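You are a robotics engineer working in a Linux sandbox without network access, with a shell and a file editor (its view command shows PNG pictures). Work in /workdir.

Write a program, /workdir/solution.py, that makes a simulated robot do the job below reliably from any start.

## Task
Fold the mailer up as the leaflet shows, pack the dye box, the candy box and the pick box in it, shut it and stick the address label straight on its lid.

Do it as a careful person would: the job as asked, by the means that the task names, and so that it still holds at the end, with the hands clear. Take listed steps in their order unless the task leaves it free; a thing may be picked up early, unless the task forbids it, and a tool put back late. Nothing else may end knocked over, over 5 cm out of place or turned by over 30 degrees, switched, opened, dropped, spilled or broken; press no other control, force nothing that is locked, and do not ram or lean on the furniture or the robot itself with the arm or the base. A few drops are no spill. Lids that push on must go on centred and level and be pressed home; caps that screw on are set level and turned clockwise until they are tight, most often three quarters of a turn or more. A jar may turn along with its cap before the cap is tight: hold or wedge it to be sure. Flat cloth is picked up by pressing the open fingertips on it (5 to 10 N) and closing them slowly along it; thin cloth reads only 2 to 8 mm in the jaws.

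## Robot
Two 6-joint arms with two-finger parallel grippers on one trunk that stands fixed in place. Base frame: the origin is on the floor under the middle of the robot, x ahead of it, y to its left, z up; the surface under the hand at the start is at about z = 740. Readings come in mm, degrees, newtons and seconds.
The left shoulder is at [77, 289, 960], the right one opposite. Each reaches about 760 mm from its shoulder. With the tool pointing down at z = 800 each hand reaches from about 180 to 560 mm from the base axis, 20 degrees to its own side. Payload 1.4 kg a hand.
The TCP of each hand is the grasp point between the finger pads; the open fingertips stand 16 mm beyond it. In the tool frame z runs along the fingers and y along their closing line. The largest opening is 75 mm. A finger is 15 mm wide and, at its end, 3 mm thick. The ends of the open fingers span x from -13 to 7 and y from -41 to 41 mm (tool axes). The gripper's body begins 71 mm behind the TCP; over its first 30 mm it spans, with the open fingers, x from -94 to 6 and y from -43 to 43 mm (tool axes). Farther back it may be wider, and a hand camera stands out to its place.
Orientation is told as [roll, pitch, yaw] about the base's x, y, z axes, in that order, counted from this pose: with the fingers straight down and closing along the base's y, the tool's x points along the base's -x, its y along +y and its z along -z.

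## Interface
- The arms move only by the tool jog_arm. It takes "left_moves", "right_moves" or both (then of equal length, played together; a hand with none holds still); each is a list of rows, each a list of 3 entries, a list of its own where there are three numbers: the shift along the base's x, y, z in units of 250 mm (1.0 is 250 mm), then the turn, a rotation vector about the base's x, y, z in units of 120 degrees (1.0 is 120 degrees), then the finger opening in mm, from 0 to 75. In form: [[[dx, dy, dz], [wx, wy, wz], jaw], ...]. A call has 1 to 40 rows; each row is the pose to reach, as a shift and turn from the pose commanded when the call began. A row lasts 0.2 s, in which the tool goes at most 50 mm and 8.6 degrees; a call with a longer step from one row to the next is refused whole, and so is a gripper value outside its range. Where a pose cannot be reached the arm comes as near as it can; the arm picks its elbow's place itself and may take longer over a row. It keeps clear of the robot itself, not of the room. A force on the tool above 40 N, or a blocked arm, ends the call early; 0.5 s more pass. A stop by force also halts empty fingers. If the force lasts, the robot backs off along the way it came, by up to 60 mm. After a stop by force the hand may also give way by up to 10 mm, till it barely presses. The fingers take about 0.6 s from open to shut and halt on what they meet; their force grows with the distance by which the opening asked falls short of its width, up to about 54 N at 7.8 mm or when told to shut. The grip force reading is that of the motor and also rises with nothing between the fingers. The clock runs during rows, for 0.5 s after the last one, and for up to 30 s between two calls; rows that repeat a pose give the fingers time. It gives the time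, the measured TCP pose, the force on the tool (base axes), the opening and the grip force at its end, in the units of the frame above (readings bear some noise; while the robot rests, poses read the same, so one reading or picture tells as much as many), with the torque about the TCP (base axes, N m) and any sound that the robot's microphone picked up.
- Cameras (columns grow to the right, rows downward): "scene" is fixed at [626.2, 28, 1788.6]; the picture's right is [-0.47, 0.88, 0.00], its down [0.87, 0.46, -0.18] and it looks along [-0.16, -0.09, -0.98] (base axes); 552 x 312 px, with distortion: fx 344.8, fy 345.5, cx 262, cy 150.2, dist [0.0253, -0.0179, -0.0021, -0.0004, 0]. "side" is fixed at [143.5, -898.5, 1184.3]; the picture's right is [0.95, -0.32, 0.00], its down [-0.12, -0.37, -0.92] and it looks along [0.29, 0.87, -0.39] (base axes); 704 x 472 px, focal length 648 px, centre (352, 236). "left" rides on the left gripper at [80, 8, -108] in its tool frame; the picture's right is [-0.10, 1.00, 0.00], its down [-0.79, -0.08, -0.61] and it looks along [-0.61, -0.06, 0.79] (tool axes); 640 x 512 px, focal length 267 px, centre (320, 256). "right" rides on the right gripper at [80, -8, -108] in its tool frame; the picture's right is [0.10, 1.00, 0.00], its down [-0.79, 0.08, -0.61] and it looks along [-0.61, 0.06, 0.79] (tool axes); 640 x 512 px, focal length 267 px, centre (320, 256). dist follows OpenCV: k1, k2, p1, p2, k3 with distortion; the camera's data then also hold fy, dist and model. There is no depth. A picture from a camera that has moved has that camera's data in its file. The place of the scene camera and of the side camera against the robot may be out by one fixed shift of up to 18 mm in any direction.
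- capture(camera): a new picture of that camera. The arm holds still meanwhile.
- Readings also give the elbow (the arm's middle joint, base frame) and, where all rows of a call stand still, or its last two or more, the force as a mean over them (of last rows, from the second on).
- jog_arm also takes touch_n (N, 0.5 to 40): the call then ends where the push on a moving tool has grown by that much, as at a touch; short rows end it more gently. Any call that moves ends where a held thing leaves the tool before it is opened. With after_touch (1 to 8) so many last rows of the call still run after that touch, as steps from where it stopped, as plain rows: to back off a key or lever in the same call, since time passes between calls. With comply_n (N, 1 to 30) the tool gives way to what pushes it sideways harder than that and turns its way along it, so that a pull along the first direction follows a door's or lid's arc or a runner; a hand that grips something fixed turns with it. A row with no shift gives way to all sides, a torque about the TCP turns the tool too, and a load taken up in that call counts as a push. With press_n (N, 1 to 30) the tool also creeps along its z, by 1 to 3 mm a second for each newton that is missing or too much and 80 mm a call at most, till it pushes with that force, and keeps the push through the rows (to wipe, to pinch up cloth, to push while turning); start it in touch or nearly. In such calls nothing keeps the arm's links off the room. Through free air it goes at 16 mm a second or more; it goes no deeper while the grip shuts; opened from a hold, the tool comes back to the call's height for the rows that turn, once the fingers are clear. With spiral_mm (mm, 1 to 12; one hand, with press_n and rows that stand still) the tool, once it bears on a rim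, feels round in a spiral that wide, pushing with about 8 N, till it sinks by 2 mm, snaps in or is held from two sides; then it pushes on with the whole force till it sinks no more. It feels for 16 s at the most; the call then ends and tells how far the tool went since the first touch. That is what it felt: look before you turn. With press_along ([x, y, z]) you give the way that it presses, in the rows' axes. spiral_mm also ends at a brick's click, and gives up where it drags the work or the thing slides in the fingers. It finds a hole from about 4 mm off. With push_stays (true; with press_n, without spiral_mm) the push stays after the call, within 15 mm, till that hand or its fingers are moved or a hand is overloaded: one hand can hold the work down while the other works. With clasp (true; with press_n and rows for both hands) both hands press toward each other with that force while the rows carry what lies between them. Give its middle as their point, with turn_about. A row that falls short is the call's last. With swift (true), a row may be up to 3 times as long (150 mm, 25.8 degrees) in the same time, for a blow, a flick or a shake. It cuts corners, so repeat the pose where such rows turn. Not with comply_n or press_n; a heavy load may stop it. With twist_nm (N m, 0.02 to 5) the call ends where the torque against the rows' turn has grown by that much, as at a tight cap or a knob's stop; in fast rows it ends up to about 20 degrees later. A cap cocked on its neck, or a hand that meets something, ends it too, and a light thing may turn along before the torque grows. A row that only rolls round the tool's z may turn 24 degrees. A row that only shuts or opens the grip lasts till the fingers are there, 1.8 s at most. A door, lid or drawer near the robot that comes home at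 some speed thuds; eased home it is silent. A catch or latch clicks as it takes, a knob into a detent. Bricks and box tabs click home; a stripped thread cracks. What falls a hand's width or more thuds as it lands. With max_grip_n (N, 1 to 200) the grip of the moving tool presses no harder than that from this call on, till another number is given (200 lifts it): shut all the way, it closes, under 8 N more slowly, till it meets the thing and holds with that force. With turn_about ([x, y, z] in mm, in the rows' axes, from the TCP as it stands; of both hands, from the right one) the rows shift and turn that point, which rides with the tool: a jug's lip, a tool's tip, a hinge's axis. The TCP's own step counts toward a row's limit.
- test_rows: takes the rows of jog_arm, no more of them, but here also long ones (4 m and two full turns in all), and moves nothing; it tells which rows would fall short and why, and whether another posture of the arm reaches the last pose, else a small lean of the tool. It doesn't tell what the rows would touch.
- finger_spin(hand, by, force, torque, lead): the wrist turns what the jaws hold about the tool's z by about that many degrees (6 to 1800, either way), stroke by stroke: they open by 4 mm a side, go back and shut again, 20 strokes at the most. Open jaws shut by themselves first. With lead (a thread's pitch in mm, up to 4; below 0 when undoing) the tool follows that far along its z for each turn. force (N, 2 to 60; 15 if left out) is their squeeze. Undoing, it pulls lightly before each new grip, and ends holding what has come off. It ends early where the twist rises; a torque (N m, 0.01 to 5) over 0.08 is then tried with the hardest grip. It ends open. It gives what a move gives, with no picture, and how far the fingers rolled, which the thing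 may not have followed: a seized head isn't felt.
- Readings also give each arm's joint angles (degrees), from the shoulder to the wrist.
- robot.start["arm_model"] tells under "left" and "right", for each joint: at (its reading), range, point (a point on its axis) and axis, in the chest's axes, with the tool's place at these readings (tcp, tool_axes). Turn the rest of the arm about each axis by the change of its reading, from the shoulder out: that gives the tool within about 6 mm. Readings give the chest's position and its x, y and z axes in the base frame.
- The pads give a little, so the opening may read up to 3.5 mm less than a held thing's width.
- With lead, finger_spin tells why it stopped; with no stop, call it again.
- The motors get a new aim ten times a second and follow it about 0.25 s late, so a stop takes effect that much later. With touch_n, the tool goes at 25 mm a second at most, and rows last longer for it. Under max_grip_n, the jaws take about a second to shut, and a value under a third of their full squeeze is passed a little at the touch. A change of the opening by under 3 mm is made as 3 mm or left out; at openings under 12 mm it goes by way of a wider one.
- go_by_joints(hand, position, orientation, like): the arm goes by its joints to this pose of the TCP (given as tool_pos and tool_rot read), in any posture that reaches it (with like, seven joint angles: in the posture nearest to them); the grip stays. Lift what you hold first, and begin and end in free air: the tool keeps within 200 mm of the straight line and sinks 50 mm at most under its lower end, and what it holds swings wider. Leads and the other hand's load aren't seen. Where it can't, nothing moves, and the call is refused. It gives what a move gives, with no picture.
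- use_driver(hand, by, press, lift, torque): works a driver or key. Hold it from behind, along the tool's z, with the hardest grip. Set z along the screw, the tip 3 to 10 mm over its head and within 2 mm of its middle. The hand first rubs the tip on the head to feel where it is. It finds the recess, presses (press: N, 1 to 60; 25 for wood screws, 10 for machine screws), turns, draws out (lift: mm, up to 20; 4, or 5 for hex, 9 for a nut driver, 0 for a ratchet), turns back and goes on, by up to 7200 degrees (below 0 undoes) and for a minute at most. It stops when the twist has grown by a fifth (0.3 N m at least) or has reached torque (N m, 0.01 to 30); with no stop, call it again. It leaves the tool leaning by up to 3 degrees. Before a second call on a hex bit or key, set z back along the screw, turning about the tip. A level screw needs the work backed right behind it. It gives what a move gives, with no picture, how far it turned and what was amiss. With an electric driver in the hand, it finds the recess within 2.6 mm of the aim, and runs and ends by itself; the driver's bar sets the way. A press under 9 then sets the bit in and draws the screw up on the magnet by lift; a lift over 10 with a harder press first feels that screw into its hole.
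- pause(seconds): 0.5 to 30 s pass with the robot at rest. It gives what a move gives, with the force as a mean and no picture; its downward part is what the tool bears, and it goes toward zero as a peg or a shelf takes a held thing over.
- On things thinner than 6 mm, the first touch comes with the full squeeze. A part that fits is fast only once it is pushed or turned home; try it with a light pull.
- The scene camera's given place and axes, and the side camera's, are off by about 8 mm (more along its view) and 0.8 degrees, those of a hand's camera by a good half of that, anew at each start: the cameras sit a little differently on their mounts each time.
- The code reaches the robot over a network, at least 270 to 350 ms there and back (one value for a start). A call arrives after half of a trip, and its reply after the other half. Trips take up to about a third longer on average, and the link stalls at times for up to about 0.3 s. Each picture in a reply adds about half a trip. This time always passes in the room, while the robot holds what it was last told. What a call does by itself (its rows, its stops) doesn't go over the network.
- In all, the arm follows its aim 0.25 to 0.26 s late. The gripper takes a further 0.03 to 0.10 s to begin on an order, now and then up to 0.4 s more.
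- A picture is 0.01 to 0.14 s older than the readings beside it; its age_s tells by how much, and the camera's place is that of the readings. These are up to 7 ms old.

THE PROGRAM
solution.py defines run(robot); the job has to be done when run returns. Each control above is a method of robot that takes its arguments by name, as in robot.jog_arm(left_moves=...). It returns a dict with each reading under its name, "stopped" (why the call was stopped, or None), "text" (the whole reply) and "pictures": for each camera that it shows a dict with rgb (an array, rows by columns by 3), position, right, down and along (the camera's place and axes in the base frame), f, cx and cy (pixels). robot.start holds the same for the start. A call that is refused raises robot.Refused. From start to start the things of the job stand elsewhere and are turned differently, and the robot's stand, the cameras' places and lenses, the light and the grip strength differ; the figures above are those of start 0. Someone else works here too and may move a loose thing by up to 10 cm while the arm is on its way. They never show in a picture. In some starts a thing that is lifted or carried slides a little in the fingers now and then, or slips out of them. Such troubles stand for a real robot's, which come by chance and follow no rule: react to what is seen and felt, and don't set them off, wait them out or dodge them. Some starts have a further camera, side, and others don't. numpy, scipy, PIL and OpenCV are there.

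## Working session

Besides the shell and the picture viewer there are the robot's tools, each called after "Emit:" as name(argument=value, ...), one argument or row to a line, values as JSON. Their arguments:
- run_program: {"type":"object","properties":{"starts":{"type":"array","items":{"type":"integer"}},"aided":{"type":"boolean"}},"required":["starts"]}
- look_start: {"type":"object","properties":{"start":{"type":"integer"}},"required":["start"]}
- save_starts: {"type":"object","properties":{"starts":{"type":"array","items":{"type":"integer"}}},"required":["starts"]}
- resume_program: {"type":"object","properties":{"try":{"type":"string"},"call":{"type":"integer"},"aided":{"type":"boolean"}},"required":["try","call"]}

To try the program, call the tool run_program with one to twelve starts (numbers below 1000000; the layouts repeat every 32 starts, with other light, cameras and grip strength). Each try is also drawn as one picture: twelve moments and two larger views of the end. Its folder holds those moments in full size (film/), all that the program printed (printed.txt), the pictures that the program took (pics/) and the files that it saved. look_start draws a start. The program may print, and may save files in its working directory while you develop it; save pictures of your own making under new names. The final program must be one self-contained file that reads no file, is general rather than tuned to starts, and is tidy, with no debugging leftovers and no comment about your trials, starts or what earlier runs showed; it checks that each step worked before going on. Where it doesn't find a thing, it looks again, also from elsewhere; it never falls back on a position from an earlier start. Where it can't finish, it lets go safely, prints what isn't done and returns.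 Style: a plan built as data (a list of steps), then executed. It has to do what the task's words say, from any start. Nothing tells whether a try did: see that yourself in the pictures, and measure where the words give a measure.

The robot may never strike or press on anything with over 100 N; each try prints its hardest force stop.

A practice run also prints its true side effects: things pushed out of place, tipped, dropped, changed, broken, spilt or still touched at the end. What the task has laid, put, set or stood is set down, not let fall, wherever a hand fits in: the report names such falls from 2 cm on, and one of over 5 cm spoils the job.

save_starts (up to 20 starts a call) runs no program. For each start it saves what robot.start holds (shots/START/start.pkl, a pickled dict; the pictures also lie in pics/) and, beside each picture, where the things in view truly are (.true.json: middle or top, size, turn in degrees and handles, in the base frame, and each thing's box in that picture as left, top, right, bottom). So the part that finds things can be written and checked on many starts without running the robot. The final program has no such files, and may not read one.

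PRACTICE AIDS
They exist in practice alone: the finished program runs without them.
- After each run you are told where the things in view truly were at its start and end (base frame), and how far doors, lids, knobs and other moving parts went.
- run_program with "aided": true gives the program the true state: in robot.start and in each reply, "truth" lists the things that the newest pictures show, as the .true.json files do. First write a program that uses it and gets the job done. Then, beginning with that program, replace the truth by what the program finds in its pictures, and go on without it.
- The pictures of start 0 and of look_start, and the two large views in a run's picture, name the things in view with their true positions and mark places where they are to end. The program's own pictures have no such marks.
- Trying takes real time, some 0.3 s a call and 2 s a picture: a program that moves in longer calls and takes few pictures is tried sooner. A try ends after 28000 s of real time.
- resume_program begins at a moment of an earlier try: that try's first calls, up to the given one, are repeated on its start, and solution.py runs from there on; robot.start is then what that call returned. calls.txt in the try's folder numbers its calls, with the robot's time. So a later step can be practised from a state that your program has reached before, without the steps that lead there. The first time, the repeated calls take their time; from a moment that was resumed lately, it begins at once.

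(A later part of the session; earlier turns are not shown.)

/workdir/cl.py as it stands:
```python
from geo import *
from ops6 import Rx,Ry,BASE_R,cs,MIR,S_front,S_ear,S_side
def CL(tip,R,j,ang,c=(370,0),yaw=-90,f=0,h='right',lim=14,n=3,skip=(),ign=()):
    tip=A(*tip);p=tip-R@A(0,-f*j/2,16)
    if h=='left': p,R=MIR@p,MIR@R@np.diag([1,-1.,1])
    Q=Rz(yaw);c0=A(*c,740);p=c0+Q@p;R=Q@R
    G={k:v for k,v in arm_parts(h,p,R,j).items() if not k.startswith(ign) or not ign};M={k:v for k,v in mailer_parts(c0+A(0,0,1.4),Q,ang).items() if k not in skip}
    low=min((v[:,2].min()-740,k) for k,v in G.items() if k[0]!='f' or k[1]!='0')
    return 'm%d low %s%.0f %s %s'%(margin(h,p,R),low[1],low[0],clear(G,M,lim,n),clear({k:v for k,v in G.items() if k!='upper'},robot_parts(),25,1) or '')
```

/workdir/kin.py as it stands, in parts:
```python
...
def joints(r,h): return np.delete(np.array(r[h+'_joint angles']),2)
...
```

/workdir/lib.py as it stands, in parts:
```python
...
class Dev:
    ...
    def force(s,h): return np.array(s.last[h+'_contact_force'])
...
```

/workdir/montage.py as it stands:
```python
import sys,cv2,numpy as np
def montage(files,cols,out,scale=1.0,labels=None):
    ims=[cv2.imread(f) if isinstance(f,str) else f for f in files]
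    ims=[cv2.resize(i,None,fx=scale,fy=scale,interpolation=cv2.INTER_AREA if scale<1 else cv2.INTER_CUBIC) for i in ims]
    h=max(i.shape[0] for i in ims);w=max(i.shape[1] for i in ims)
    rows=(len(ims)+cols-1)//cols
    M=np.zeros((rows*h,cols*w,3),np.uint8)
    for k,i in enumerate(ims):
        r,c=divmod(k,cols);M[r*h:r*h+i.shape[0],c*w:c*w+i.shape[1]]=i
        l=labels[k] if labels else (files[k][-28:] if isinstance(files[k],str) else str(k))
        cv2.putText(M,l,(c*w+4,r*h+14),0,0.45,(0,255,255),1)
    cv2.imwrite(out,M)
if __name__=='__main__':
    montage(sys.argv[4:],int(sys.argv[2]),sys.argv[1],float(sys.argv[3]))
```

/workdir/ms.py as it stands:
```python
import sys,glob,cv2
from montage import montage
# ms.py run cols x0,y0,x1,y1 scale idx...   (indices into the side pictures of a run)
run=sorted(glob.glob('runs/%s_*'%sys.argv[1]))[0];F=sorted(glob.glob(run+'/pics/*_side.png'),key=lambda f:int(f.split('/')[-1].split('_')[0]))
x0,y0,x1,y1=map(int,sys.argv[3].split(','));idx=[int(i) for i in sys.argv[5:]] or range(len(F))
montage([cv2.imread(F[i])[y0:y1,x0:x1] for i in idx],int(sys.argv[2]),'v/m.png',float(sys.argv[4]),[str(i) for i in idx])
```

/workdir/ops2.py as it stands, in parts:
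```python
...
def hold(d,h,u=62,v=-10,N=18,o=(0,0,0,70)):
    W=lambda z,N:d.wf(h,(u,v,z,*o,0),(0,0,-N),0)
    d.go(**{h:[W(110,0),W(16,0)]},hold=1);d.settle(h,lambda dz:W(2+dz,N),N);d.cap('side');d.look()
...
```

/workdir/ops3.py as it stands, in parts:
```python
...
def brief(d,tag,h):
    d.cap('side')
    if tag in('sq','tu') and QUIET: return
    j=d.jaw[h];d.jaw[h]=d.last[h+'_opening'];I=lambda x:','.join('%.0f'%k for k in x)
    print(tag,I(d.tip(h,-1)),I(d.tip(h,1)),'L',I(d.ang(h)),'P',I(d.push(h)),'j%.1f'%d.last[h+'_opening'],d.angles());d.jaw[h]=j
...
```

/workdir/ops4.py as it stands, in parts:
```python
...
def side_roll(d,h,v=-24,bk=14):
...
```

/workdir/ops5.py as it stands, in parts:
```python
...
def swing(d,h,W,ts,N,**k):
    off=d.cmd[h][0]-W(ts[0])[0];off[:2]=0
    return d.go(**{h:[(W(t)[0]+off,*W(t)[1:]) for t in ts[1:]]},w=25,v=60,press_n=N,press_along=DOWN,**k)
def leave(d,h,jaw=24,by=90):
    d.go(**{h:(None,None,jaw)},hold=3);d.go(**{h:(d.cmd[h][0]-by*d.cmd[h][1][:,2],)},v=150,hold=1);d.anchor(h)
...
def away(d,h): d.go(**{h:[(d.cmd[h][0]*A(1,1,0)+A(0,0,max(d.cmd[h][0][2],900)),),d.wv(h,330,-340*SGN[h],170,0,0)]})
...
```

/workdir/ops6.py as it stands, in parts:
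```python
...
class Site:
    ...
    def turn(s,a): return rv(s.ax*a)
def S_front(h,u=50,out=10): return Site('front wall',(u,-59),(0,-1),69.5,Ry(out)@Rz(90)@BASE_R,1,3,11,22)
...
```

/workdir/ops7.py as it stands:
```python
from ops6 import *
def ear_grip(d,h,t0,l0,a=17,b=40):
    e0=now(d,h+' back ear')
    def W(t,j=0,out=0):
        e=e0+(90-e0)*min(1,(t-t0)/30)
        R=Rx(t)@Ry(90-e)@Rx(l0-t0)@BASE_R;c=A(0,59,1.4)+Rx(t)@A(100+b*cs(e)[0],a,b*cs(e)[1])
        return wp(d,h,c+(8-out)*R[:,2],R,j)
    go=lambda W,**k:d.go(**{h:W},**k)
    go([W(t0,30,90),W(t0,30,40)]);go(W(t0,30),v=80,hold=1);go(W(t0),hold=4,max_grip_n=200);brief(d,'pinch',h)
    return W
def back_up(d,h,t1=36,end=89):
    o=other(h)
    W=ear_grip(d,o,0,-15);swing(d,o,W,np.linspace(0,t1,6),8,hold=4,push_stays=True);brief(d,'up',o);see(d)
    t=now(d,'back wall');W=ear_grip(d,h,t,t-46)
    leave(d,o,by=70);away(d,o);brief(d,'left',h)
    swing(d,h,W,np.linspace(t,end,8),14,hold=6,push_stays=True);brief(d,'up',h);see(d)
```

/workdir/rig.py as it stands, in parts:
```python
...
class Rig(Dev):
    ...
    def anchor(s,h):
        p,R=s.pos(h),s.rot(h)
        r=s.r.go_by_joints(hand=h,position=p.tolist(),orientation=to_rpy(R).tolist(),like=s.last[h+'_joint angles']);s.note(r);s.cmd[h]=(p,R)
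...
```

Emit:
resume_program(
  try="074_start28",
  call=284,
  aided=true,
)

```text
start 28: the program ran to its end; ended at 572 s after 46 calls; force stops 4, the hardest at 60 N; side effects: pk box left back ear is still touched; pk box right inner is still touched; pk box right dust is still touched; picture: runs/075_start28/film.png
truly, at the start (base frame, mm): mailer middle [398.0, -48.0, 741.0], turned -91.0 degrees; dye box middle [297.0, 176.0, 748.0], turned -103.0 degrees; mailer inside top [402.0, -48.0, 743.0], turned -91.0 degrees; candy box middle [419.0, 259.0, 748.0], turned -114.0 degrees; pick box middle [312.0, -389.0, 748.0], turned 175.0 degrees; address label middle [557.0, -285.0, 815.0], turned -121.0 degrees; mailer left front ear middle [308.0, 79.0, 741.0], turned to -0.0 degrees (shut 90.0, open 0.0); mailer right front ear middle [303.0, -173.0, 741.0], turned to -0.0 degrees (shut 90.0, open 0.0); mailer right outer wall middle [396.0, -187.0, 741.0], turned to -0.0 degrees (shut 90.0, open 0.0); mailer right wall top middle [395.0, -225.0, 741.0], turned to 0.0 degrees (shut 90.0, open 0.0); mailer left wall top middle [401.0, 128.0, 741.0], turned to 0.0 degrees (shut 90.0, open 0.0); mailer left outer wall middle [400.0, 90.0, 741.0], turned to -0.0 degrees (shut 90.0, open 0.0); mailer right inner wall middle [395.0, -263.0, 741.0], turned to 0.0 degrees (shut 90.0, open 0.0); mailer left inner wall middle [402.0, 166.0, 741.0], turned to 0.0 degrees (shut 90.0, open 0.0); mailer right back ear middle [489.0, -176.0, 741.0], turned to 0.0 degrees (shut 90.0, open 0.0); mailer front wall middle [304.0, -47.0, 741.0], turned to 0.0 degrees (shut 90.0, open 0.0)
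truly, at the end (base frame, mm): mailer middle [364.0, -15.0, 765.0], turned -104.0 degrees; dye box middle [265.0, 265.0, 748.0], turned -110.0 degrees; mailer inside top [367.0, -16.0, 767.0], turned -104.0 degrees; candy box middle [512.0, 267.0, 748.0], turned -1.0 degrees; pick box middle [312.0, -389.0, 748.0], turned 175.0 degrees; address label middle [557.0, -285.0, 815.0], turned -121.0 degrees; mailer left back ear middle [416.0, 71.0, 794.0], turned to 105.7 degrees (shut 90.0, open 0.0); mailer right wall top middle [324.0, -134.0, 847.0], turned to 5.7 degrees (shut 90.0, open 0.0); mailer right inner wall middle [332.0, -101.0, 849.0], turned to 103.7 degrees (shut 90.0, open 0.0); mailer right outer wall middle [332.0, -124.0, 810.0], turned to 65.9 degrees (shut 90.0, open 0.0); mailer left outer wall middle [396.0, 118.0, 751.0], turned to 4.7 degrees (shut 90.0, open 0.0); mailer right front ear middle [296.0, -101.0, 809.0], turned to 83.0 degrees (shut 90.0, open 0.0); mailer right back ear middle [369.0, -116.0, 816.0], turned to 86.5 degrees (shut 90.0, open 0.0); mailer left front ear middle [324.0, 126.0, 772.0], turned to -5.0 degrees (shut 90.0, open 0.0); mailer left wall top middle [405.0, 156.0, 750.0], turned to -0.4 degrees (shut 90.0, open 0.0); mailer back wall middle [418.0, -24.0, 808.0], turned to 86.8 degrees (shut 90.0, open 0.0)
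truly, parts that move: mailer left front ear turns from 90 (shut) to 0 (open) degrees: -0 at the start, -6.1 to -0 on the way, -5 at the end; mailer right front ear turns from 90 (shut) to 0 (open) degrees: -0 at the start, -7.5 to 140.5 on the way, 83 at the end; mailer right outer wall turns from 90 (shut) to 0 (open) degrees: -0 at the start, -0 to 89.9 on the way, 65.9 at the end; mailer right wall top turns from 90 (shut) to 0 (open) degrees: 0 at the start, -4.9 to 14.2 on the way, 5.7 at the end; mailer left wall top turns from 90 (shut) to 0 (open) degrees: 0 at the start, -0.4 to 0 on the way, -0.4 at the end; mailer left outer wall turns from 90 (shut) to 0 (open) degrees: -0 at the start, -0 to 4.7 on the way, 4.7 at the end; mailer right inner wall turns from 90 (shut) to 0 (open) degrees: 0 at the start, 0 to 114.4 on the way, 103.7 at the end; mailer left inner wall turns from 90 (shut) to 0 (open) degrees: 0 at the start, 0 to 16.7 on the way, 16.7 at the end
  >  t=510 M[355.0, -16.0] -92.0 t0 FW=80 LBE=79 LFE=-6 LIW=17 RBE=78 RFE=76 RIW=17
pinch 107,74,34 109,74,33 L 12,-15 P -0,-1,-0 j2.0 M[355 -17 742] y-92.0 t0 FW=80 LBE=79 LFE=-6 RBE=78 RFE=76 RIW=17 RLWw=1
up 97,40,41 99,40,41 L 1,18 P -2,10,-19 j2.0 M[339 -15 741] y-92.0 t0 BW=32 FW=80 LBE=79 LFE=-6 RBE=88 RFE=76 RIW=17 RLWw=1
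  >  t=524 M[339.0, -15.0] -92.0 t0 BW=32 FW=80 LBE=79 LFE=-6 LIW=17 RBE=88 RFE=76 RIW=17
pinch 106,50,37 108,50,37 L 8,-14 P -0,-1,-1 j2.0 M[339 -15 741] y-92.0 t0 BW=33 LBE=78 LLWw=1 RBE=88 RFE=76 RLWw=1
left 106,50,37 108,50,37 L 8,-14 P -0,-1,-1 j2.0 M[339 -15 741] y-92.0 t0 BW=32 FW=80 LBE=78 LFE=-6 LIW=17 LLWw=1 RIW=16
up 96,34,15 98,34,15 L 0,46 P 2,-8,1 j2.0 M[355 -18 742] y-90.0 t0 BW=91 FW=79 LBE=88 LFE=-6 LIW=17 LLWw=1 RBE=80
  >  t=543 M[358.0, -19.0] -90.0 t0 BW=92 FW=79 LBE=88 LFE=-6 LIW=17 RBE=80 RFE=76 RIW=16
low 267,-24,7 267,-24,7 L 42,13 P -7,3,-8 j0.0 M[359 -19 742] y-90.0 t0 BW=92 FW=79 LBE=88 LFE=-6 LIW=17 LLWw=1 RIW=16
a 199,-22,77 199,-22,77 L 42,14 P 2,-2,5 j0.0 M[359 -19 746] y-90.0 t2 BW=91 LBE=90 LFE=-6 LLWw=1 LOW=3 RFE=76 RIW=42 ROW=12 RWT=14
b 112,-29,117 157,-20,79 L 42,13 P -5,3,-6 j59.7 M[357 -18 743] y-92.0 t1 LBE=91 LFE=-6 LOW=1 RBE=88 RFE=82 RIW=40 RLWw=1 ROW=66 RWT=10
c 67,-14,90 120,-2,51 L 39,17 P -5,-3,-12 j67.0 M[362 -12 741] y-92.0 t0 LBE=92 LFE=-6 RBE=89 RFE=85 RIW=77 ROW=75 RWT=12
d 47,-9,70 109,-3,47 L 22,18 P 4,-6,-8 j67.0 M[364  -6 741] y-92.0 t0 LBE=94 LFE=-6 RBE=89 RFE=90 RIW=100 RLWw=-2 ROW=79 RWT=10
   ! stopped in row 3 (right hand): the force on the tool passed its limit at 47 N (the reading []
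e 45,-4,68 94,-7,53 L 17,17 P 0,0,0 j51.3 M[367  -5 741] y-90.0 t0 LBE=93 LFE=-6 RBE=89 RFE=99 RIW=104 RLWw=31 ROW=83 RWT=6
   ! stopped in row 6 (right hand): the force on the tool passed its limit at 43 N (the reading []
f 41,0,66 89,-2,52 L 14,18 P 0,0,0 j50.2 M[369  -3 741] y-89.0 t0 LBE=93 LFE=-6 RBE=89 RFE=105 RIW=110 RLWw=44 ROW=87 RWT=-1
   ! stopped in row 5 (right hand): the force on the tool passed its limit at 48 N (the reading []
g 35,1,63 91,-2,50 L 12,18 P 0,0,0 j57.1 M[370  -3 741] y-89.0 t0 FW=79 LBE=93 LFE=-6 RBE=90 RFE=109 RIW=114 ROW=90 RWT=-5
[]
   ! stopped in row 3 (right hand): the force on the tool passed its limit at 60 N (the reading []
  >  t=571 M[364.0, -15.0] -104.0 t11 BW=87 FW=79 LBE=106 LFE=-5 LIW=17 LOW=5 RBE=86 RFE=83 RIW=104 RLWw=52 ROW=66 RWT=6
```

```bash
cd /workdir; ls runs/075_start28/pics | grep side.png | wc -l; python ms.py 075 4 220,60,540,380 0.9 6 7 8 9 10 11 12 13; grep -n "" runs/075_start28/calls.txt | sed -n '285,330p' | cut -c1-120 | head -5
```

```text
17
285:285 510.5 s capture
286:286 511.0 s capture
287:287 512.2 s go_by_joints
288:288 513.2 s go_by_joints
289:289 515.6 s jog_arm
```

View /workdir/v/m.png

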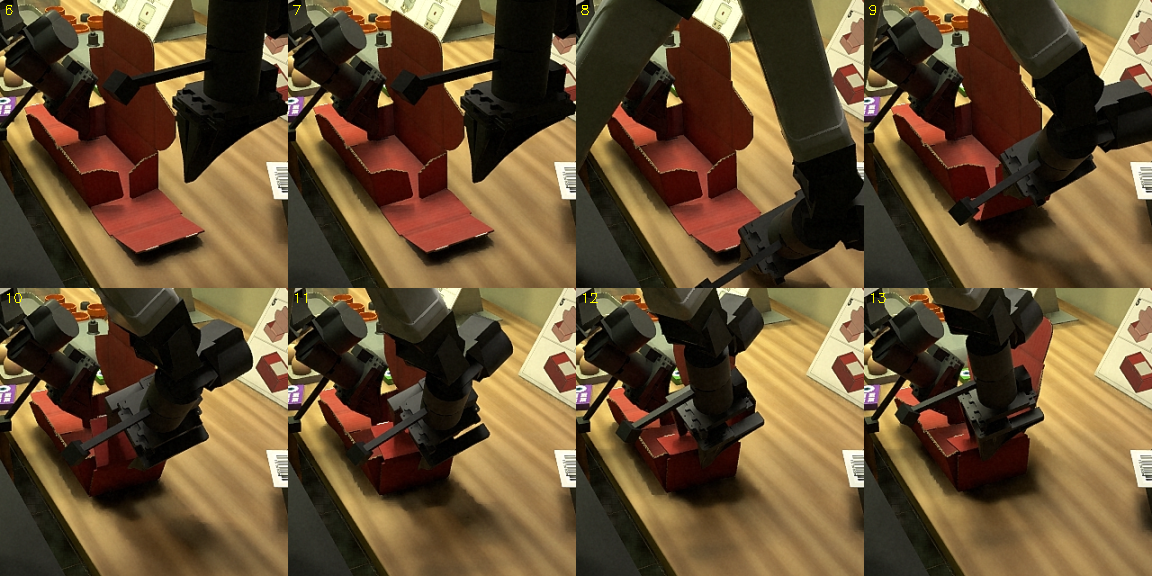

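```bash
cd /workdir; sed -n '300,332p' runs/075_start28/calls.txt | tr '\n' ';'; cat >> ops7.py <<'E'
def dbg(d,h):
    qc=ik(h,*d.cmd[h]);q=joints(d.last,h)
    print('     e',(d.pos(h)-d.cmd[h][0]).round(),'q',q.round(),'dq',(q-qc),'F',d.force(h).round(),[(k,str(v)[:150]) for k,v in d.last.items() if not k.startswith(('left_','right_','chest','left joints','right joints','stops so')) and k not in('stopped','text','time','truth','pictures')])
E
cat > solution.py <<'E'
import sys; sys.path.insert(0,'/workdir')
from ops7 import *
import ops4
def run(robot):
    d=Rig(robot);see(d);d.anchor('right')
    def b(d,t,h): dbg(d,h);brief(d,t,h)
    ops4.brief=b
    side_roll(d,'right')
E
```

```text
300 530.8 s capture;301 532.8 s jog_arm;302 534.4 s jog_arm;303 535.4 s go_by_joints;304 537.8 s jog_arm;305 538.1 s capture;306 543.1 s jog_arm;307 543.4 s capture;308 543.9 s capture;309 544.4 s capture;310 546.8 s jog_arm;311 548.6 s jog_arm;312 548.9 s capture;313 552.8 s jog_arm;314 553.1 s capture;315 555.9 s jog_arm;316 556.2 s capture;317 559.0 s jog_arm;318 559.4 s capture;319 561.2 s jog_arm;320 561.5 s capture;321 563.1 s jog_arm;322 563.4 s capture;323 565.5 s jog_arm;324 565.9 s capture;325 567.8 s jog_arm;326 568.1 s capture;327 569.7 s jog_arm;328 570.9 s jog_arm;329 571.2 s capture;330 571.6 s capture;
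```

Emit:
resume_program(
  try="075_start28",
  call=309,
  aided=true,
)

```text
start 28: the program ran to its end; ended at 575 s after 24 calls; force stops 4, the hardest at 59 N; side effects: pk box left back ear is still touched; picture: runs/076_start28/film.png
truly, at the start (base frame, mm): mailer middle [398.0, -48.0, 741.0], turned -91.0 degrees; dye box middle [297.0, 176.0, 748.0], turned -103.0 degrees; mailer inside top [402.0, -48.0, 743.0], turned -91.0 degrees; candy box middle [419.0, 259.0, 748.0], turned -114.0 degrees; pick box middle [312.0, -389.0, 748.0], turned 175.0 degrees; address label middle [557.0, -285.0, 815.0], turned -121.0 degrees; mailer left front ear middle [308.0, 79.0, 741.0], turned to -0.0 degrees (shut 90.0, open 0.0); mailer right front ear middle [303.0, -173.0, 741.0], turned to -0.0 degrees (shut 90.0, open 0.0); mailer right outer wall middle [396.0, -187.0, 741.0], turned to -0.0 degrees (shut 90.0, open 0.0); mailer right wall top middle [395.0, -225.0, 741.0], turned to 0.0 degrees (shut 90.0, open 0.0); mailer left wall top middle [401.0, 128.0, 741.0], turned to 0.0 degrees (shut 90.0, open 0.0); mailer left outer wall middle [400.0, 90.0, 741.0], turned to -0.0 degrees (shut 90.0, open 0.0); mailer right inner wall middle [395.0, -263.0, 741.0], turned to 0.0 degrees (shut 90.0, open 0.0); mailer left inner wall middle [402.0, 166.0, 741.0], turned to 0.0 degrees (shut 90.0, open 0.0); mailer right back ear middle [489.0, -176.0, 741.0], turned to 0.0 degrees (shut 90.0, open 0.0); mailer front wall middle [304.0, -47.0, 741.0], turned to 0.0 degrees (shut 90.0, open 0.0)
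truly, at the end (base frame, mm): mailer middle [372.0, -4.0, 742.0], turned -89.0 degrees; dye box middle [265.0, 265.0, 748.0], turned -110.0 degrees; mailer inside top [376.0, -4.0, 743.0], turned -89.0 degrees; candy box middle [512.0, 267.0, 748.0], turned -1.0 degrees; pick box middle [312.0, -389.0, 748.0], turned 175.0 degrees; address label middle [557.0, -285.0, 815.0], turned -121.0 degrees; mailer left back ear middle [404.0, 95.0, 777.0], turned to 92.0 degrees (shut 90.0, open 0.0); mailer left outer wall middle [369.0, 134.0, 742.0], turned to 0.7 degrees (shut 90.0, open 0.0); mailer right inner wall middle [374.0, -119.0, 834.0], turned to 70.9 degrees (shut 90.0, open 0.0); mailer right wall top middle [374.0, -142.0, 807.0], turned to 2.3 degrees (shut 90.0, open 0.0); mailer left wall top middle [368.0, 172.0, 743.0], turned to -0.4 degrees (shut 90.0, open 0.0); mailer left front ear middle [301.0, 120.0, 774.0], turned to -6.0 degrees (shut 90.0, open 0.0); mailer right front ear middle [335.0, -109.0, 779.0], turned to 82.4 degrees (shut 90.0, open 0.0); mailer right outer wall middle [374.0, -124.0, 773.0], turned to 62.1 degrees (shut 90.0, open 0.0); mailer back wall middle [432.0, -3.0, 777.0], turned to 86.8 degrees (shut 90.0, open 0.0); mailer right lid wing middle [439.0, -120.0, 870.0], turned to 19.2 degrees (shut 90.0, open 0.0)
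truly, parts that move: mailer left front ear turns from 90 (shut) to 0 (open) degrees: -0 at the start, -6.1 to -0 on the way, -6 at the end; mailer right front ear turns from 90 (shut) to 0 (open) degrees: -0 at the start, -0 to 125.8 on the way, 82.4 at the end; mailer right outer wall turns from 90 (shut) to 0 (open) degrees: -0 at the start, -0 to 91.4 on the way, 62.1 at the end; mailer right wall top turns from 90 (shut) to 0 (open) degrees: 0 at the start, 0 to 14.4 on the way, 2.3 at the end; mailer left wall top turns from 90 (shut) to 0 (open) degrees: 0 at the start, -0.4 to 0 on the way, -0.4 at the end; mailer left outer wall turns from 90 (shut) to 0 (open) degrees: -0 at the start, -0 to 2.9 on the way, 0.7 at the end; mailer right inner wall turns from 90 (shut) to 0 (open) degrees: 0 at the start, 0 to 106.2 on the way, 70.9 at the end; mailer left inner wall turns from 90 (shut) to 0 (open) degrees: 0 at the start, 0 to 16.7 on the way, 16.7 at the end
.0 M[360 -20 746] y-90.0 t3 BW=91 LBE=90 LFE=-6 LLWw=1 LOW=3 RFE=76 RIW=43 ROW=12 RWT=14
     e [-4.  1.  2.] q [  6.  11. 134.  17.  50.   6.] dq [-0.1 -0.4  0.2  0.9 -1.  -0.4] F [-1. -2.  4.] []
b 112,-29,117 157,-20,79 L 42,13 P -5,3,-6 j59.7 M[358 -19 742] y-92.0 t1 LBE=90 LFE=-6 LOW=1 RBE=88 RFE=81 RIW=43 RLWw=1 ROW=64 RWT=10
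     e [11.  1.  7.] q [ 15.  16. 135.   1.  58.  16.] dq [-0.5 -0.6 -0.3 -2.2 -0.6 -0.5] F [-4. -9. 12.] []
c 68,-13,89 121,-1,50 L 39,17 P -4,-4,-10 j67.0 M[363 -13 741] y-91.0 t0 LBE=91 LFE=-6 RBE=89 RFE=84 RIW=81 ROW=72 RWT=11
     e [13. 11. 11.] q [ 26.  16. 130.   8.  78.  26.] dq [-0.5 -0.9 -0.2 -3.2 -2.   1.5] F [-1. -6. 12.] []
d 46,-11,71 109,-6,47 L 22,17 P 2,-4,-11 j67.3 M[364  -8 741] y-92.0 t0 LBE=93 LFE=-6 RBE=89 RFE=96 RIW=99 RLWw=-2 ROW=78 RWT=10
   ! stopped in row 3 (right hand): the force on the tool passed its limit at 42 N (the reading []
     e [0. 0. 0.] q [ 30.  18. 127.  11.  84.  34.] dq [-0.   0.  -0.   0.1 -0.   0.1] F [ 0. -3.  7.] [('stopped in row 3 (right hand)', 'the force on the tool passed its limit at 42 N (the readings are from after the stop); the commanded pose is now the measured one')]
e 40,-2,67 94,-4,50 L 17,18 P 0,0,0 j57.1 M[369  -6 742] y-89.0 t0 LBE=92 LFE=-6 RBE=89 RFE=110 RIW=104 RLWw=34 ROW=85 RWT=4
   ! stopped in row 7 (right hand): the force on the tool passed its limit at 48 N (the reading []
     e [0. 0. 0.] q [ 32.  20. 124.  14.  88.  35.] dq [ 0.  -0.1  0.  -0.  -0.   0. ] F [-1. -3. 15.] [('stopped in row 7 (right hand)', 'the force on the tool passed its limit at 48 N (the readings are from after the stop); the commanded pose is now the measured one')]
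f 35,-0,62 89,-2,50 L 13,18 P 0,0,0 j55.4 M[370  -5 741] y-89.0 t0 FW=81 LBE=92 LFE=-6 RBE=96 RFE=124 RIW=105 ROW=90 RWT=2
   ! stopped in row 6 (right hand): the force on the tool passed its limit at 49 N (the reading []
     e [0. 0. 0.] q [ 33.  20. 122.  15.  89.  35.] dq [-0.   0.1  0.   0.  -0.  -0. ] F [-0. -5. 14.] [('stopped in row 6 (right hand)', 'the force on the tool passed its limit at 49 N (the readings are from after the stop); the commanded pose is now the measured one')]
g 30,0,61 88,-2,48 L 12,18 P 0,0,0 j58.9 M[371  -6 741] y-88.0 t0 FW=82 LBE=92 LFE=-6 RBE=112 RFE=124 RIW=106 ROW=91 RWT=2
[]
   ! stopped in row 3 (right hand): the force on the tool passed its limit at 59 N (the reading []
  >  t=573 M[372.0, -4.0] -89.0 t0 BW=87 FW=83 LBE=92 LFE=-6 LIW=17 RBE=127 RFE=82 RIW=71 RLWw=19 ROW=62 RWT=2
```

```bash
cd /workdir; cat > solution.py <<'E'
import sys; sys.path.insert(0,'/workdir')
from ops7 import *
def run(robot):
    d=Rig(robot);see(d);d.anchor('right');d.anchor('left')
    back_up(d,'left',end=80)
    side_roll(d,'right')
E
```

```text
(no output)
```

Emit:
resume_program(
  try="074_start28",
  call=284,
  aided=true,
)

```text
start 28: the program ran to its end; ended at 573 s after 46 calls; force stops 0; side effects: pk box left back ear is still touched; picture: runs/077_start28/film.png
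truly, at the start (base frame, mm): mailer middle [398.0, -48.0, 741.0], turned -91.0 degrees; dye box middle [297.0, 176.0, 748.0], turned -103.0 degrees; mailer inside top [402.0, -48.0, 743.0], turned -91.0 degrees; candy box middle [419.0, 259.0, 748.0], turned -114.0 degrees; pick box middle [312.0, -389.0, 748.0], turned 175.0 degrees; address label middle [557.0, -285.0, 815.0], turned -121.0 degrees; mailer left front ear middle [308.0, 79.0, 741.0], turned to -0.0 degrees (shut 90.0, open 0.0); mailer right front ear middle [303.0, -173.0, 741.0], turned to -0.0 degrees (shut 90.0, open 0.0); mailer right outer wall middle [396.0, -187.0, 741.0], turned to -0.0 degrees (shut 90.0, open 0.0); mailer right wall top middle [395.0, -225.0, 741.0], turned to 0.0 degrees (shut 90.0, open 0.0); mailer left wall top middle [401.0, 128.0, 741.0], turned to 0.0 degrees (shut 90.0, open 0.0); mailer left outer wall middle [400.0, 90.0, 741.0], turned to -0.0 degrees (shut 90.0, open 0.0); mailer right inner wall middle [395.0, -263.0, 741.0], turned to 0.0 degrees (shut 90.0, open 0.0); mailer left inner wall middle [402.0, 166.0, 741.0], turned to 0.0 degrees (shut 90.0, open 0.0); mailer right back ear middle [489.0, -176.0, 741.0], turned to 0.0 degrees (shut 90.0, open 0.0); mailer front wall middle [304.0, -47.0, 741.0], turned to 0.0 degrees (shut 90.0, open 0.0)
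truly, at the end (base frame, mm): mailer middle [364.0, -36.0, 748.0], turned -89.0 degrees; dye box middle [266.0, 265.0, 748.0], turned -109.0 degrees; mailer inside top [368.0, -36.0, 749.0], turned -89.0 degrees; candy box middle [512.0, 267.0, 748.0], turned -1.0 degrees; pick box middle [312.0, -389.0, 748.0], turned 175.0 degrees; address label middle [557.0, -285.0, 815.0], turned -121.0 degrees; mailer left back ear middle [399.0, 68.0, 777.0], turned to 86.0 degrees (shut 90.0, open 0.0); mailer left outer wall middle [362.0, 102.0, 742.0], turned to 3.7 degrees (shut 90.0, open 0.0); mailer right inner wall middle [365.0, -154.0, 834.0], turned to 68.7 degrees (shut 90.0, open 0.0); mailer left wall top middle [362.0, 140.0, 742.0], turned to 0.1 degrees (shut 90.0, open 0.0); mailer right front ear middle [324.0, -140.0, 792.0], turned to 76.6 degrees (shut 90.0, open 0.0); mailer left front ear middle [294.0, 91.0, 772.0], turned to -5.3 degrees (shut 90.0, open 0.0); mailer right wall top middle [365.0, -183.0, 813.0], turned to 28.2 degrees (shut 90.0, open 0.0); mailer right outer wall middle [365.0, -161.0, 782.0], turned to 48.7 degrees (shut 90.0, open 0.0); mailer left inner wall middle [362.0, 177.0, 752.0], turned to 16.7 degrees (shut 90.0, open 0.0); mailer left lid wing middle [433.0, 90.0, 867.0], turned to 1.1 degrees (shut 90.0, open 0.0)
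truly, parts that move: mailer left front ear turns from 90 (shut) to 0 (open) degrees: -0 at the start, -6.1 to -0 on the way, -5.3 at the end; mailer right front ear turns from 90 (shut) to 0 (open) degrees: -0 at the start, -0 to 96.4 on the way, 76.6 at the end; mailer right outer wall turns from 90 (shut) to 0 (open) degrees: -0 at the start, -0 to 90.4 on the way, 48.7 at the end; mailer right wall top turns from 90 (shut) to 0 (open) degrees: 0 at the start, 0 to 58 on the way, 28.2 at the end; mailer left wall top turns from 90 (shut) to 0 (open) degrees: 0 at the start, -0.4 to 0.1 on the way, 0.1 at the end; mailer left outer wall turns from 90 (shut) to 0 (open) degrees: -0 at the start, -0 to 4.3 on the way, 3.7 at the end; mailer right inner wall turns from 90 (shut) to 0 (open) degrees: 0 at the start, 0 to 124.1 on the way, 68.7 at the end; mailer left inner wall turns from 90 (shut) to 0 (open) degrees: 0 at the start, 0 to 16.7 on the way, 16.7 at the end
  >  t=510 M[355.0, -16.0] -92.0 t0 FW=80 LBE=79 LFE=-6 LIW=17 RBE=78 RFE=76 RIW=17
pinch 107,73,35 109,73,35 L 12,-15 P -1,-1,-2 j2.0 M[354 -17 742] y-92.0 t0 FW=80 LBE=79 LFE=-6 RBE=78 RFE=76 RIW=17 RLWw=1
up 97,40,42 99,40,42 L 1,18 P -2,10,-18 j2.0 M[340 -14 741] y-92.0 t0 BW=32 FW=80 LBE=79 LFE=-6 RBE=88 RFE=76 RIW=17 RLWw=1
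  >  t=524 M[340.0, -14.0] -92.0 t0 BW=33 FW=80 LBE=79 LFE=-6 LIW=17 RBE=88 RFE=76 RIW=17
pinch 106,50,37 108,50,37 L 8,-14 P -0,-0,-1 j2.0 M[340 -14 741] y-92.0 t0 BW=33 LBE=78 LLWw=1 RBE=89 RFE=76 RLWw=1
left 106,49,37 108,50,37 L 8,-14 P -0,-0,-1 j2.0 M[339 -14 741] y-92.0 t0 BW=32 FW=80 LBE=78 LFE=-6 LIW=17 LLWw=1 RIW=16
up 96,33,21 98,33,21 L 1,36 P -1,4,-15 j2.0 M[350 -18 742] y-90.0 t0 BW=81 FW=79 LBE=88 LFE=-6 LIW=17 LLWw=1 RBE=80
  >  t=543 M[350.0, -18.0] -90.0 t0 BW=82 FW=79 LBE=88 LFE=-6 LIW=17 RBE=80 RFE=76 RIW=16
low 267,-24,6 267,-24,6 L 42,14 P -5,1,-6 j0.0 M[351 -19 742] y-90.0 t0 BW=82 FW=79 LBE=88 LFE=-6 LIW=17 LLWw=1 RIW=16
a 198,-23,79 198,-23,79 L 42,14 P -0,-0,1 j0.0 M[353 -16 742] y-91.0 t0 BW=83 LBE=89 LFE=-6 LIW=17 LLWw=1 RIW=32 ROW=24 RWT=8
b 113,-27,116 158,-17,78 L 42,14 P -5,2,-6 j59.7 M[351 -14 742] y-93.0 t0 LBE=91 LFE=-6 LOW=1 RBE=85 RFE=82 RIW=32 RLWw=1 ROW=68 RWT=9
c 66,-28,87 119,-17,47 L 39,13 P -5,2,-9 j67.0 M[351 -14 741] y-93.0 t0 LBE=91 LFE=-6 LOW=1 RBE=91 RFE=92 RIW=46 RLWw=1 ROW=90 RWT=24
d 51,-25,63 113,-18,41 L 21,14 P 2,0,-4 j67.0 M[351 -14 741] y-93.0 t0 BW=83 LBE=91 LFE=-6 LOW=1 RBE=90 RFE=96 RIW=53 ROW=90 RWT=58
e 58,-23,40 108,-20,33 L 9,14 P 5,-1,-4 j50.2 M[351 -14 741] y-93.0 t0 FW=75 LBE=91 LFE=-6 RBE=89 RFE=89 RIW=94 ROW=89 RWT=46
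f 71,-20,35 102,-19,32 L 5,14 P 5,2,-18 j30.2 M[353 -16 741] y-92.0 t0 FW=76 LBE=90 LFE=-6 RBE=89 RFE=89 RIW=109 ROW=89 RWT=42
g 90,-22,27 98,-22,27 L -0,14 P -3,4,-24 j8.4 M[353 -16 741] y-92.0 t0 FW=77 LBE=90 LFE=-6 RBE=90 RFE=90 RIW=124 ROW=90 RWT=55
[]
   ! stopped in row 3 (right hand): the held thing left the tool; the commanded pose is now the []
  >  t=572 M[364.0, -36.0] -89.0 t3 BW=83 FW=78 LBE=86 LFE=-5 LIW=17 LOW=4 RBE=90 RFE=77 RIW=69 ROW=49 RWT=28
```

```bash
cd /workdir; cat > solution.py <<'E'
import sys; sys.path.insert(0,'/workdir')
from ops7 import *
def run(robot):
    d=Rig(robot);see(d);d.anchor('right');d.anchor('left');h='right'
    S=S_front(h,52,35);r=28;N=14
    for wait,top in((0,143),(4,143),(0,153)):
        t0=now(d,S.key);go=lambda W,**k:d.go(**{h:W},**k)
        def W(t,j=0,out=0,dz=0):
            R=S.turn(t-90)@S.R;return wp(d,h,S.at+A(0,0,1.4+dz)+S.turn(t)@S.n*r-out*R[:,2],R,j)
        t1=min(t0+6,max(t0,80));z=A(0,0,50)
        p=W(t1,40,55);go([(p[0]+z,*p[1:]),p],hold=1);go(W(t1,40),v=80,hold=1);go(W(t0),hold=4,max_grip_n=200)
        swing(d,h,W,np.linspace(t0,top,9),N,hold=6,push_stays=True);brief(d,'top',h)
        for k in range(wait): robot.pause(seconds=30);brief(d,'wait',h)
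        swing(d,h,W,np.linspace(top,88,6),N*.6);leave(d,h);see(d)
        robot.pause(seconds=30);see(d)
E
```

```text
(no output)
```

Emit:
resume_program(
  try="072_start28",
  call=259,
  aided=true,
)

```text
start 28: the program ran to its end; ended at 750 s after 54 calls; force stops 0; side effects: none; picture: runs/078_start28/film.png
truly, at the start (base frame, mm): mailer middle [398.0, -48.0, 741.0], turned -91.0 degrees; dye box middle [297.0, 176.0, 748.0], turned -103.0 degrees; mailer inside top [402.0, -48.0, 743.0], turned -91.0 degrees; candy box middle [419.0, 259.0, 748.0], turned -114.0 degrees; pick box middle [312.0, -389.0, 748.0], turned 175.0 degrees; address label middle [557.0, -285.0, 815.0], turned -121.0 degrees; mailer left front ear middle [308.0, 79.0, 741.0], turned to -0.0 degrees (shut 90.0, open 0.0); mailer right front ear middle [303.0, -173.0, 741.0], turned to -0.0 degrees (shut 90.0, open 0.0); mailer right outer wall middle [396.0, -187.0, 741.0], turned to -0.0 degrees (shut 90.0, open 0.0); mailer right wall top middle [395.0, -225.0, 741.0], turned to 0.0 degrees (shut 90.0, open 0.0); mailer left wall top middle [401.0, 128.0, 741.0], turned to 0.0 degrees (shut 90.0, open 0.0); mailer left outer wall middle [400.0, 90.0, 741.0], turned to -0.0 degrees (shut 90.0, open 0.0); mailer right inner wall middle [395.0, -263.0, 741.0], turned to 0.0 degrees (shut 90.0, open 0.0); mailer left inner wall middle [402.0, 166.0, 741.0], turned to 0.0 degrees (shut 90.0, open 0.0); mailer right back ear middle [489.0, -176.0, 741.0], turned to 0.0 degrees (shut 90.0, open 0.0); mailer front wall middle [304.0, -47.0, 741.0], turned to 0.0 degrees (shut 90.0, open 0.0)
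truly, at the end (base frame, mm): mailer middle [330.0, -25.0, 742.0], turned -77.0 degrees; dye box middle [265.0, 266.0, 748.0], turned -110.0 degrees; mailer inside top [334.0, -24.0, 743.0], turned -77.0 degrees; candy box middle [512.0, 267.0, 748.0], turned -1.0 degrees; pick box middle [312.0, -389.0, 748.0], turned 175.0 degrees; address label middle [557.0, -285.0, 815.0], turned -121.0 degrees; mailer right front ear middle [293.0, -162.0, 775.0], turned to -15.8 degrees (shut 90.0, open 0.0); mailer right outer wall middle [361.0, -160.0, 742.0], turned to 0.0 degrees (shut 90.0, open 0.0); mailer front wall middle [272.0, -38.0, 776.0], turned to 89.2 degrees (shut 90.0, open 0.0); mailer right wall top middle [369.0, -198.0, 742.0], turned to -0.1 degrees (shut 90.0, open 0.0); mailer right inner wall middle [377.0, -233.0, 751.0], turned to 16.5 degrees (shut 90.0, open 0.0); fresh egg middle [318.0, 356.0, 772.0], turned -90.0 degrees; fresh egg middle [390.0, 356.0, 772.0], turned -90.0 degrees; fresh egg middle [318.0, 418.0, 772.0], turned -90.0 degrees; mailer right back ear middle [445.0, -113.0, 766.0], turned to 65.4 degrees (shut 90.0, open 0.0); fresh egg middle [390.0, 418.0, 772.0], turned -90.0 degrees
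truly, parts that move: mailer left front ear turns from 90 (shut) to 0 (open) degrees: -0 at the start, -0 to -0 on the way, -0 at the end; mailer right front ear turns from 90 (shut) to 0 (open) degrees: -0 at the start, -31.5 to -0 on the way, -15.8 at the end; mailer right outer wall turns from 90 (shut) to 0 (open) degrees: -0 at the start, -0 to 5.2 on the way, 0 at the end; mailer right wall top turns from 90 (shut) to 0 (open) degrees: 0 at the start, -0.1 to 0 on the way, -0.1 at the end; mailer left wall top turns from 90 (shut) to 0 (open) degrees: 0 at the start, 0 to 0 on the way, 0 at the end; mailer left outer wall turns from 90 (shut) to 0 (open) degrees: -0 at the start, -0 to -0 on the way, -0 at the end; mailer right inner wall turns from 90 (shut) to 0 (open) degrees: 0 at the start, 0 to 16.6 on the way, 16.5 at the end; mailer left inner wall turns from 90 (shut) to 0 (open) degrees: 0 at the start, 0 to 0 on the way, 0 at the end
  >  t=465 M[355.0, -17.0] -92.0 t0 FW=80 RBE=78 RFE=-8 RIW=17
top 44,-39,13 44,-37,11 L 54,-56 P 2,2,-5 j2.3 M[363  -5 741] y-94.0 t0 FW=145 RBE=78 RFE=-18 RIW=17
  >  t=488 M[349.0, -19.0] -86.0 t0 FW=83 RBE=78 RFE=-8 RIW=17
  >  t=488 M[349.0, -19.0] -86.0 t0 FW=83 RBE=78 RFE=-8 RIW=17
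top 47,-42,14 47,-40,12 L 53,-56 P 2,4,-4 j2.3 M[353 -11 741] y-89.0 t0 FW=145 RBE=78 RFE=-19 RIW=17
wait 47,-42,14 47,-40,12 L 53,-56 P 2,4,-4 j2.3 M[348 -10 741] y-90.0 t0 FW=148 RBE=70 RFE=-28 RIW=16
wait 47,-42,14 47,-40,12 L 53,-56 P 2,4,-4 j2.3 M[348 -10 741] y-90.0 t0 FW=149 RBE=68 RFE=-29 RIW=16
wait 47,-42,14 47,-40,12 L 53,-56 P 2,4,-4 j2.3 M[348 -10 741] y-90.0 t0 FW=149 RBE=67 RFE=-30 RIW=16
wait 47,-42,14 47,-40,12 L 53,-56 P 2,4,-4 j2.3 M[347 -10 741] y-90.0 t0 FW=149 RBE=66 RFE=-32 RIW=16
  >  t=666 M[338.0, -19.0] -81.0 t0 FW=89 RBE=65 RFE=-16 RIW=16
  >  t=666 M[338.0, -19.0] -81.0 t0 FW=89 RBE=65 RFE=-16 RIW=16
top 52,-46,19 52,-44,17 L 58,-57 P 2,9,-6 j2.3 M[338 -17 750] y-85.0 t5 FW=144 RBE=65 RFE=-19 RIW=16 ROW=5
  >  t=718 M[330.0, -25.0] -77.0 t0 FW=89 RBE=65 RFE=-16 RIW=16
  >  t=718 M[330.0, -25.0] -77.0 t0 FW=89 RBE=65 RFE=-16 RIW=16
```

```bash
cd /workdir; python ms.py 078 3 220,140,600,420 1.2 1 4 8
```

```text
(no output)
```

View /workdir/v/m.png

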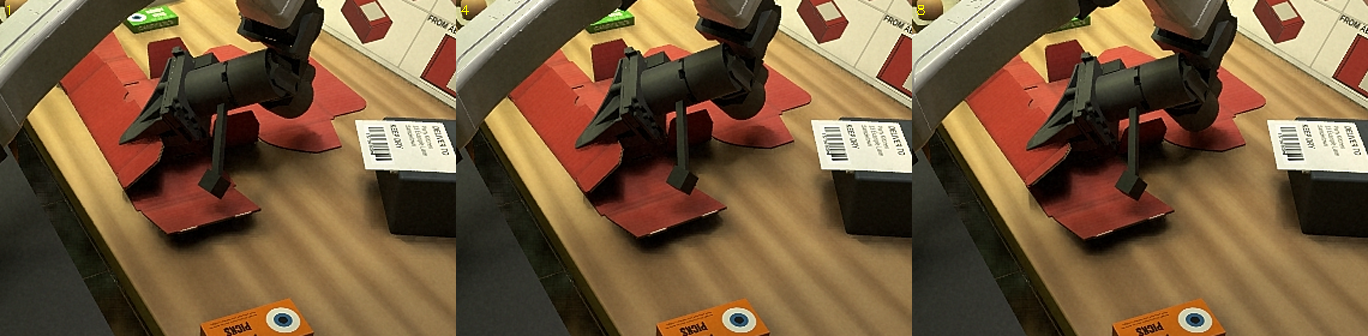

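```bash
cd /workdir; cat > t.py <<'E'
from cl import *
for c,yaw in(((355,-20),-90),((355,-20),-98),((385,-20),-98),((385,-40),-105),((330,-20),-90)):
  for u,out in((52,35),(20,35),(0,35),(0,28),(20,25),(-20,40),(0,45)):
    S=S_front('right',u,out);t=150;R=S.turn(t-90)@S.R;tip=S.at+np.array([0,0,1.4])+S.turn(t)@S.n*28
    print(c,yaw,u,out,CL(tip,R,0,dict(front=t,bearR=85,bearL=85,innerR=17,innerL=17),c,yaw,skip=('front','fearR','fearL'),lim=18))
E
python t.py
```

```text
(355, -20) -90 52 35 m-6 low body4 ['motor/bearR -1', 'body/base 2', 'body/outerR 5'] 
(355, -20) -90 20 35 m-6 low body4 ['body/base 2', 'stick/bearR 10', 'cam/innerR 14'] 
(355, -20) -90 0 35 m-6 low body4 ['body/base 2', 'stick/bearR 10', 'cam/outerR 14'] 
(355, -20) -90 0 28 m-20 low body7 ['body/base 4', 'stick/bearR 10', 'body/back 15'] 
(355, -20) -90 20 25 m-22 low body8 ['body/base 5', 'stick/bearR 10', 'body/back 15'] 
(355, -20) -90 -20 40 m2 low body2 ['body/base 0', 'cam/outerR 7', 'stick/bearR 14'] 
(355, -20) -90 0 45 m8 low body0 ['body/base -3', 'cam/outerR 0', 'cam/topR 5'] 
(355, -20) -98 52 35 m8 low body4 ['motor/bearR -1', 'body/base 2', 'body/outerR 5'] 
(355, -20) -98 20 35 m9 low body4 ['body/base 2', 'stick/bearR 10', 'cam/innerR 14'] 
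(355, -20) -98 0 35 m10 low body4 ['body/base 2', 'stick/bearR 10', 'cam/outerR 14'] 
(355, -20) -98 0 28 m-1 low body7 ['body/base 4', 'stick/bearR 10', 'body/back 15'] 
(355, -20) -98 20 25 m-5 low body8 ['body/base 5', 'stick/bearR 10', 'body/back 15'] 
(355, -20) -98 -20 40 m22 low body2 ['body/base 0', 'cam/outerR 7', 'stick/bearR 14'] 
(355, -20) -98 0 45 m20 low body0 ['body/base -3', 'cam/outerR 0', 'cam/topR 5'] 
(385, -20) -98 52 35 m-1 low body4 ['motor/bearR -1', 'body/base 2', 'body/outerR 5'] 
(385, -20) -98 20 35 m-1 low body4 ['body/base 2', 'stick/bearR 10', 'cam/innerR 14'] 
(385, -20) -98 0 35 m-2 low body4 ['body/base 2', 'stick/bearR 10', 'cam/outerR 14'] 
(385, -20) -98 0 28 m-99 low body7 ['body/base 4', 'stick/bearR 10', 'body/back 15'] 
(385, -20) -98 20 25 m-99 low body8 ['body/base 5', 'stick/bearR 10', 'body/back 15'] 
(385, -20) -98 -20 40 m9 low body2 ['body/base 0', 'cam/outerR 7', 'stick/bearR 14'] 
(385, -20) -98 0 45 m19 low body0 ['body/base -3', 'cam/outerR 0', 'cam/topR 5'] 
(385, -40) -105 52 35 m11 low body4 ['motor/bearR -1', 'body/base 2', 'body/outerR 5'] 
(385, -40) -105 20 35 m12 low body4 ['body/base 2', 'stick/bearR 10', 'cam/innerR 14'] 
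(385, -40) -105 0 35 m13 low body4 ['body/base 2', 'stick/bearR 10', 'cam/outerR 14'] 
(385, -40) -105 0 28 m0 low body7 ['body/base 4', 'stick/bearR 10', 'body/back 15'] 
(385, -40) -105 20 25 m-4 low body8 ['body/base 5', 'stick/bearR 10', 'body/back 15'] 
(385, -40) -105 -20 40 m22 low body2 ['body/base 0', 'cam/outerR 7', 'stick/bearR 14'] 
(385, -40) -105 0 45 m19 low body0 ['body/base -3', 'cam/outerR 0', 'cam/topR 5'] 
(330, -20) -90 52 35 m1 low body4 ['motor/bearR -1', 'body/base 2', 'body/outerR 5'] 
(330, -20) -90 20 35 m2 low body4 ['body/base 2', 'stick/bearR 10', 'cam/innerR 14'] 
(330, -20) -90 0 35 m3 low body4 ['body/base 2', 'stick/bearR 10', 'cam/outerR 14'] 
(330, -20) -90 0 28 m-6 low body7 ['body/base 4', 'stick/bearR 10', 'body/back 15'] 
(330, -20) -90 20 25 m-8 low body8 ['body/base 5', 'stick/bearR 10', 'body/back 15'] 
(330, -20) -90 -20 40 m11 low body2 ['body/base 0', 'cam/outerR 7', 'stick/bearR 14'] 
(330, -20) -90 0 45 m17 low body0 ['body/base -3', 'cam/outerR 0', 'cam/topR 5'] 
```

```bash
cd /workdir; cat >> ops7.py <<'E'
def over(d,h,S,r,top=0,N=12,to=None,at=None,wait=0):
    t0=now(d,S.key);go=lambda W,**k:d.go(**{h:W},**k)
    def W(t,j=0,out=0,dz=0):
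        R=S.turn(t-90)@S.R;return wp(d,h,S.at+A(0,0,1.4+dz)+S.turn(t)@S.n*r-out*R[:,2],R,j)
    def carry(to,t):
        d.c,d.Q=A(*to[:2],741),Rz(to[2]);go([W(t,dz=4),W(t,dz=1)],v=80,w=20,hold=1)
    t1=min(t0+6,max(t0,80));z=A(0,0,50)
    p=W(t1,40,55);go([(p[0]+z,*p[1:]),p],hold=1);go(W(t1,40),v=80,hold=1);go(W(t0),hold=4,max_grip_n=200)
    if d.last[h+'_opening']<1: print('missed');return
    if at: go(W(t0,dz=4));carry(at,t0)
    if top:
        swing(d,h,W,np.linspace(t0,top,9),N,hold=6,push_stays=True);brief(d,'top',h);t0=.64*(top-15)
        for k in range(wait): d.r.pause(seconds=30);brief(d,'wait',h)
        swing(d,h,W,np.linspace(top,t0,6),N*.6)
    if to:
        d.go(**{h:(d.cmd[h][0]+A(0,0,12),)},v=50,hold=1);d.anchor(h);carry(to,t0)
    leave(d,h);see(d)
def front_ear(d,h,top=156,r=44):
    def W(e,r=r,z=None):
        z=np.interp(e,[90,150],[28,9]) if z is None else z
        q=A(100,-59,1.4)+Rx(3)@A(r*cs(e)[0]+7*cs(e)[1],r*cs(e)[1]-7*cs(e)[0],z)
        return wp(d,h,q,Ry(5)@Rz(-50)@BASE_R,0)
    go=lambda W,**k:d.go(**{h:W},**k)
    go([W(-40,50,120),W(-40,50,38)]);go([W(e) for e in np.linspace(-10,top,11)],v=50,hold=15);brief(d,'ear',h)
    go([W(e,z=9) for e in(120,95,70)]+[W(60,50,20),W(55,50,120)],v=90,hold=1);see(d)
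E
cat > solution.py <<'E'
import sys; sys.path.insert(0,'/workdir')
from ops7 import *
def run(robot):
    d=Rig(robot);see(d);d.anchor('right');d.anchor('left');h='right'
    over(d,h,S_front(h,20,35),34,149,14,at=(355,-20,-100),to=(345,-20,-90),wait=1);away(d,h)
    hold(d,'left',25,10,o=(0,15,0,70));front_ear(d,'right');away(d,'right');d.up('left',110);see(d)
    back_up(d,'left',end=83)
    side_roll(d,'right')
E
```

```text
(no output)
```

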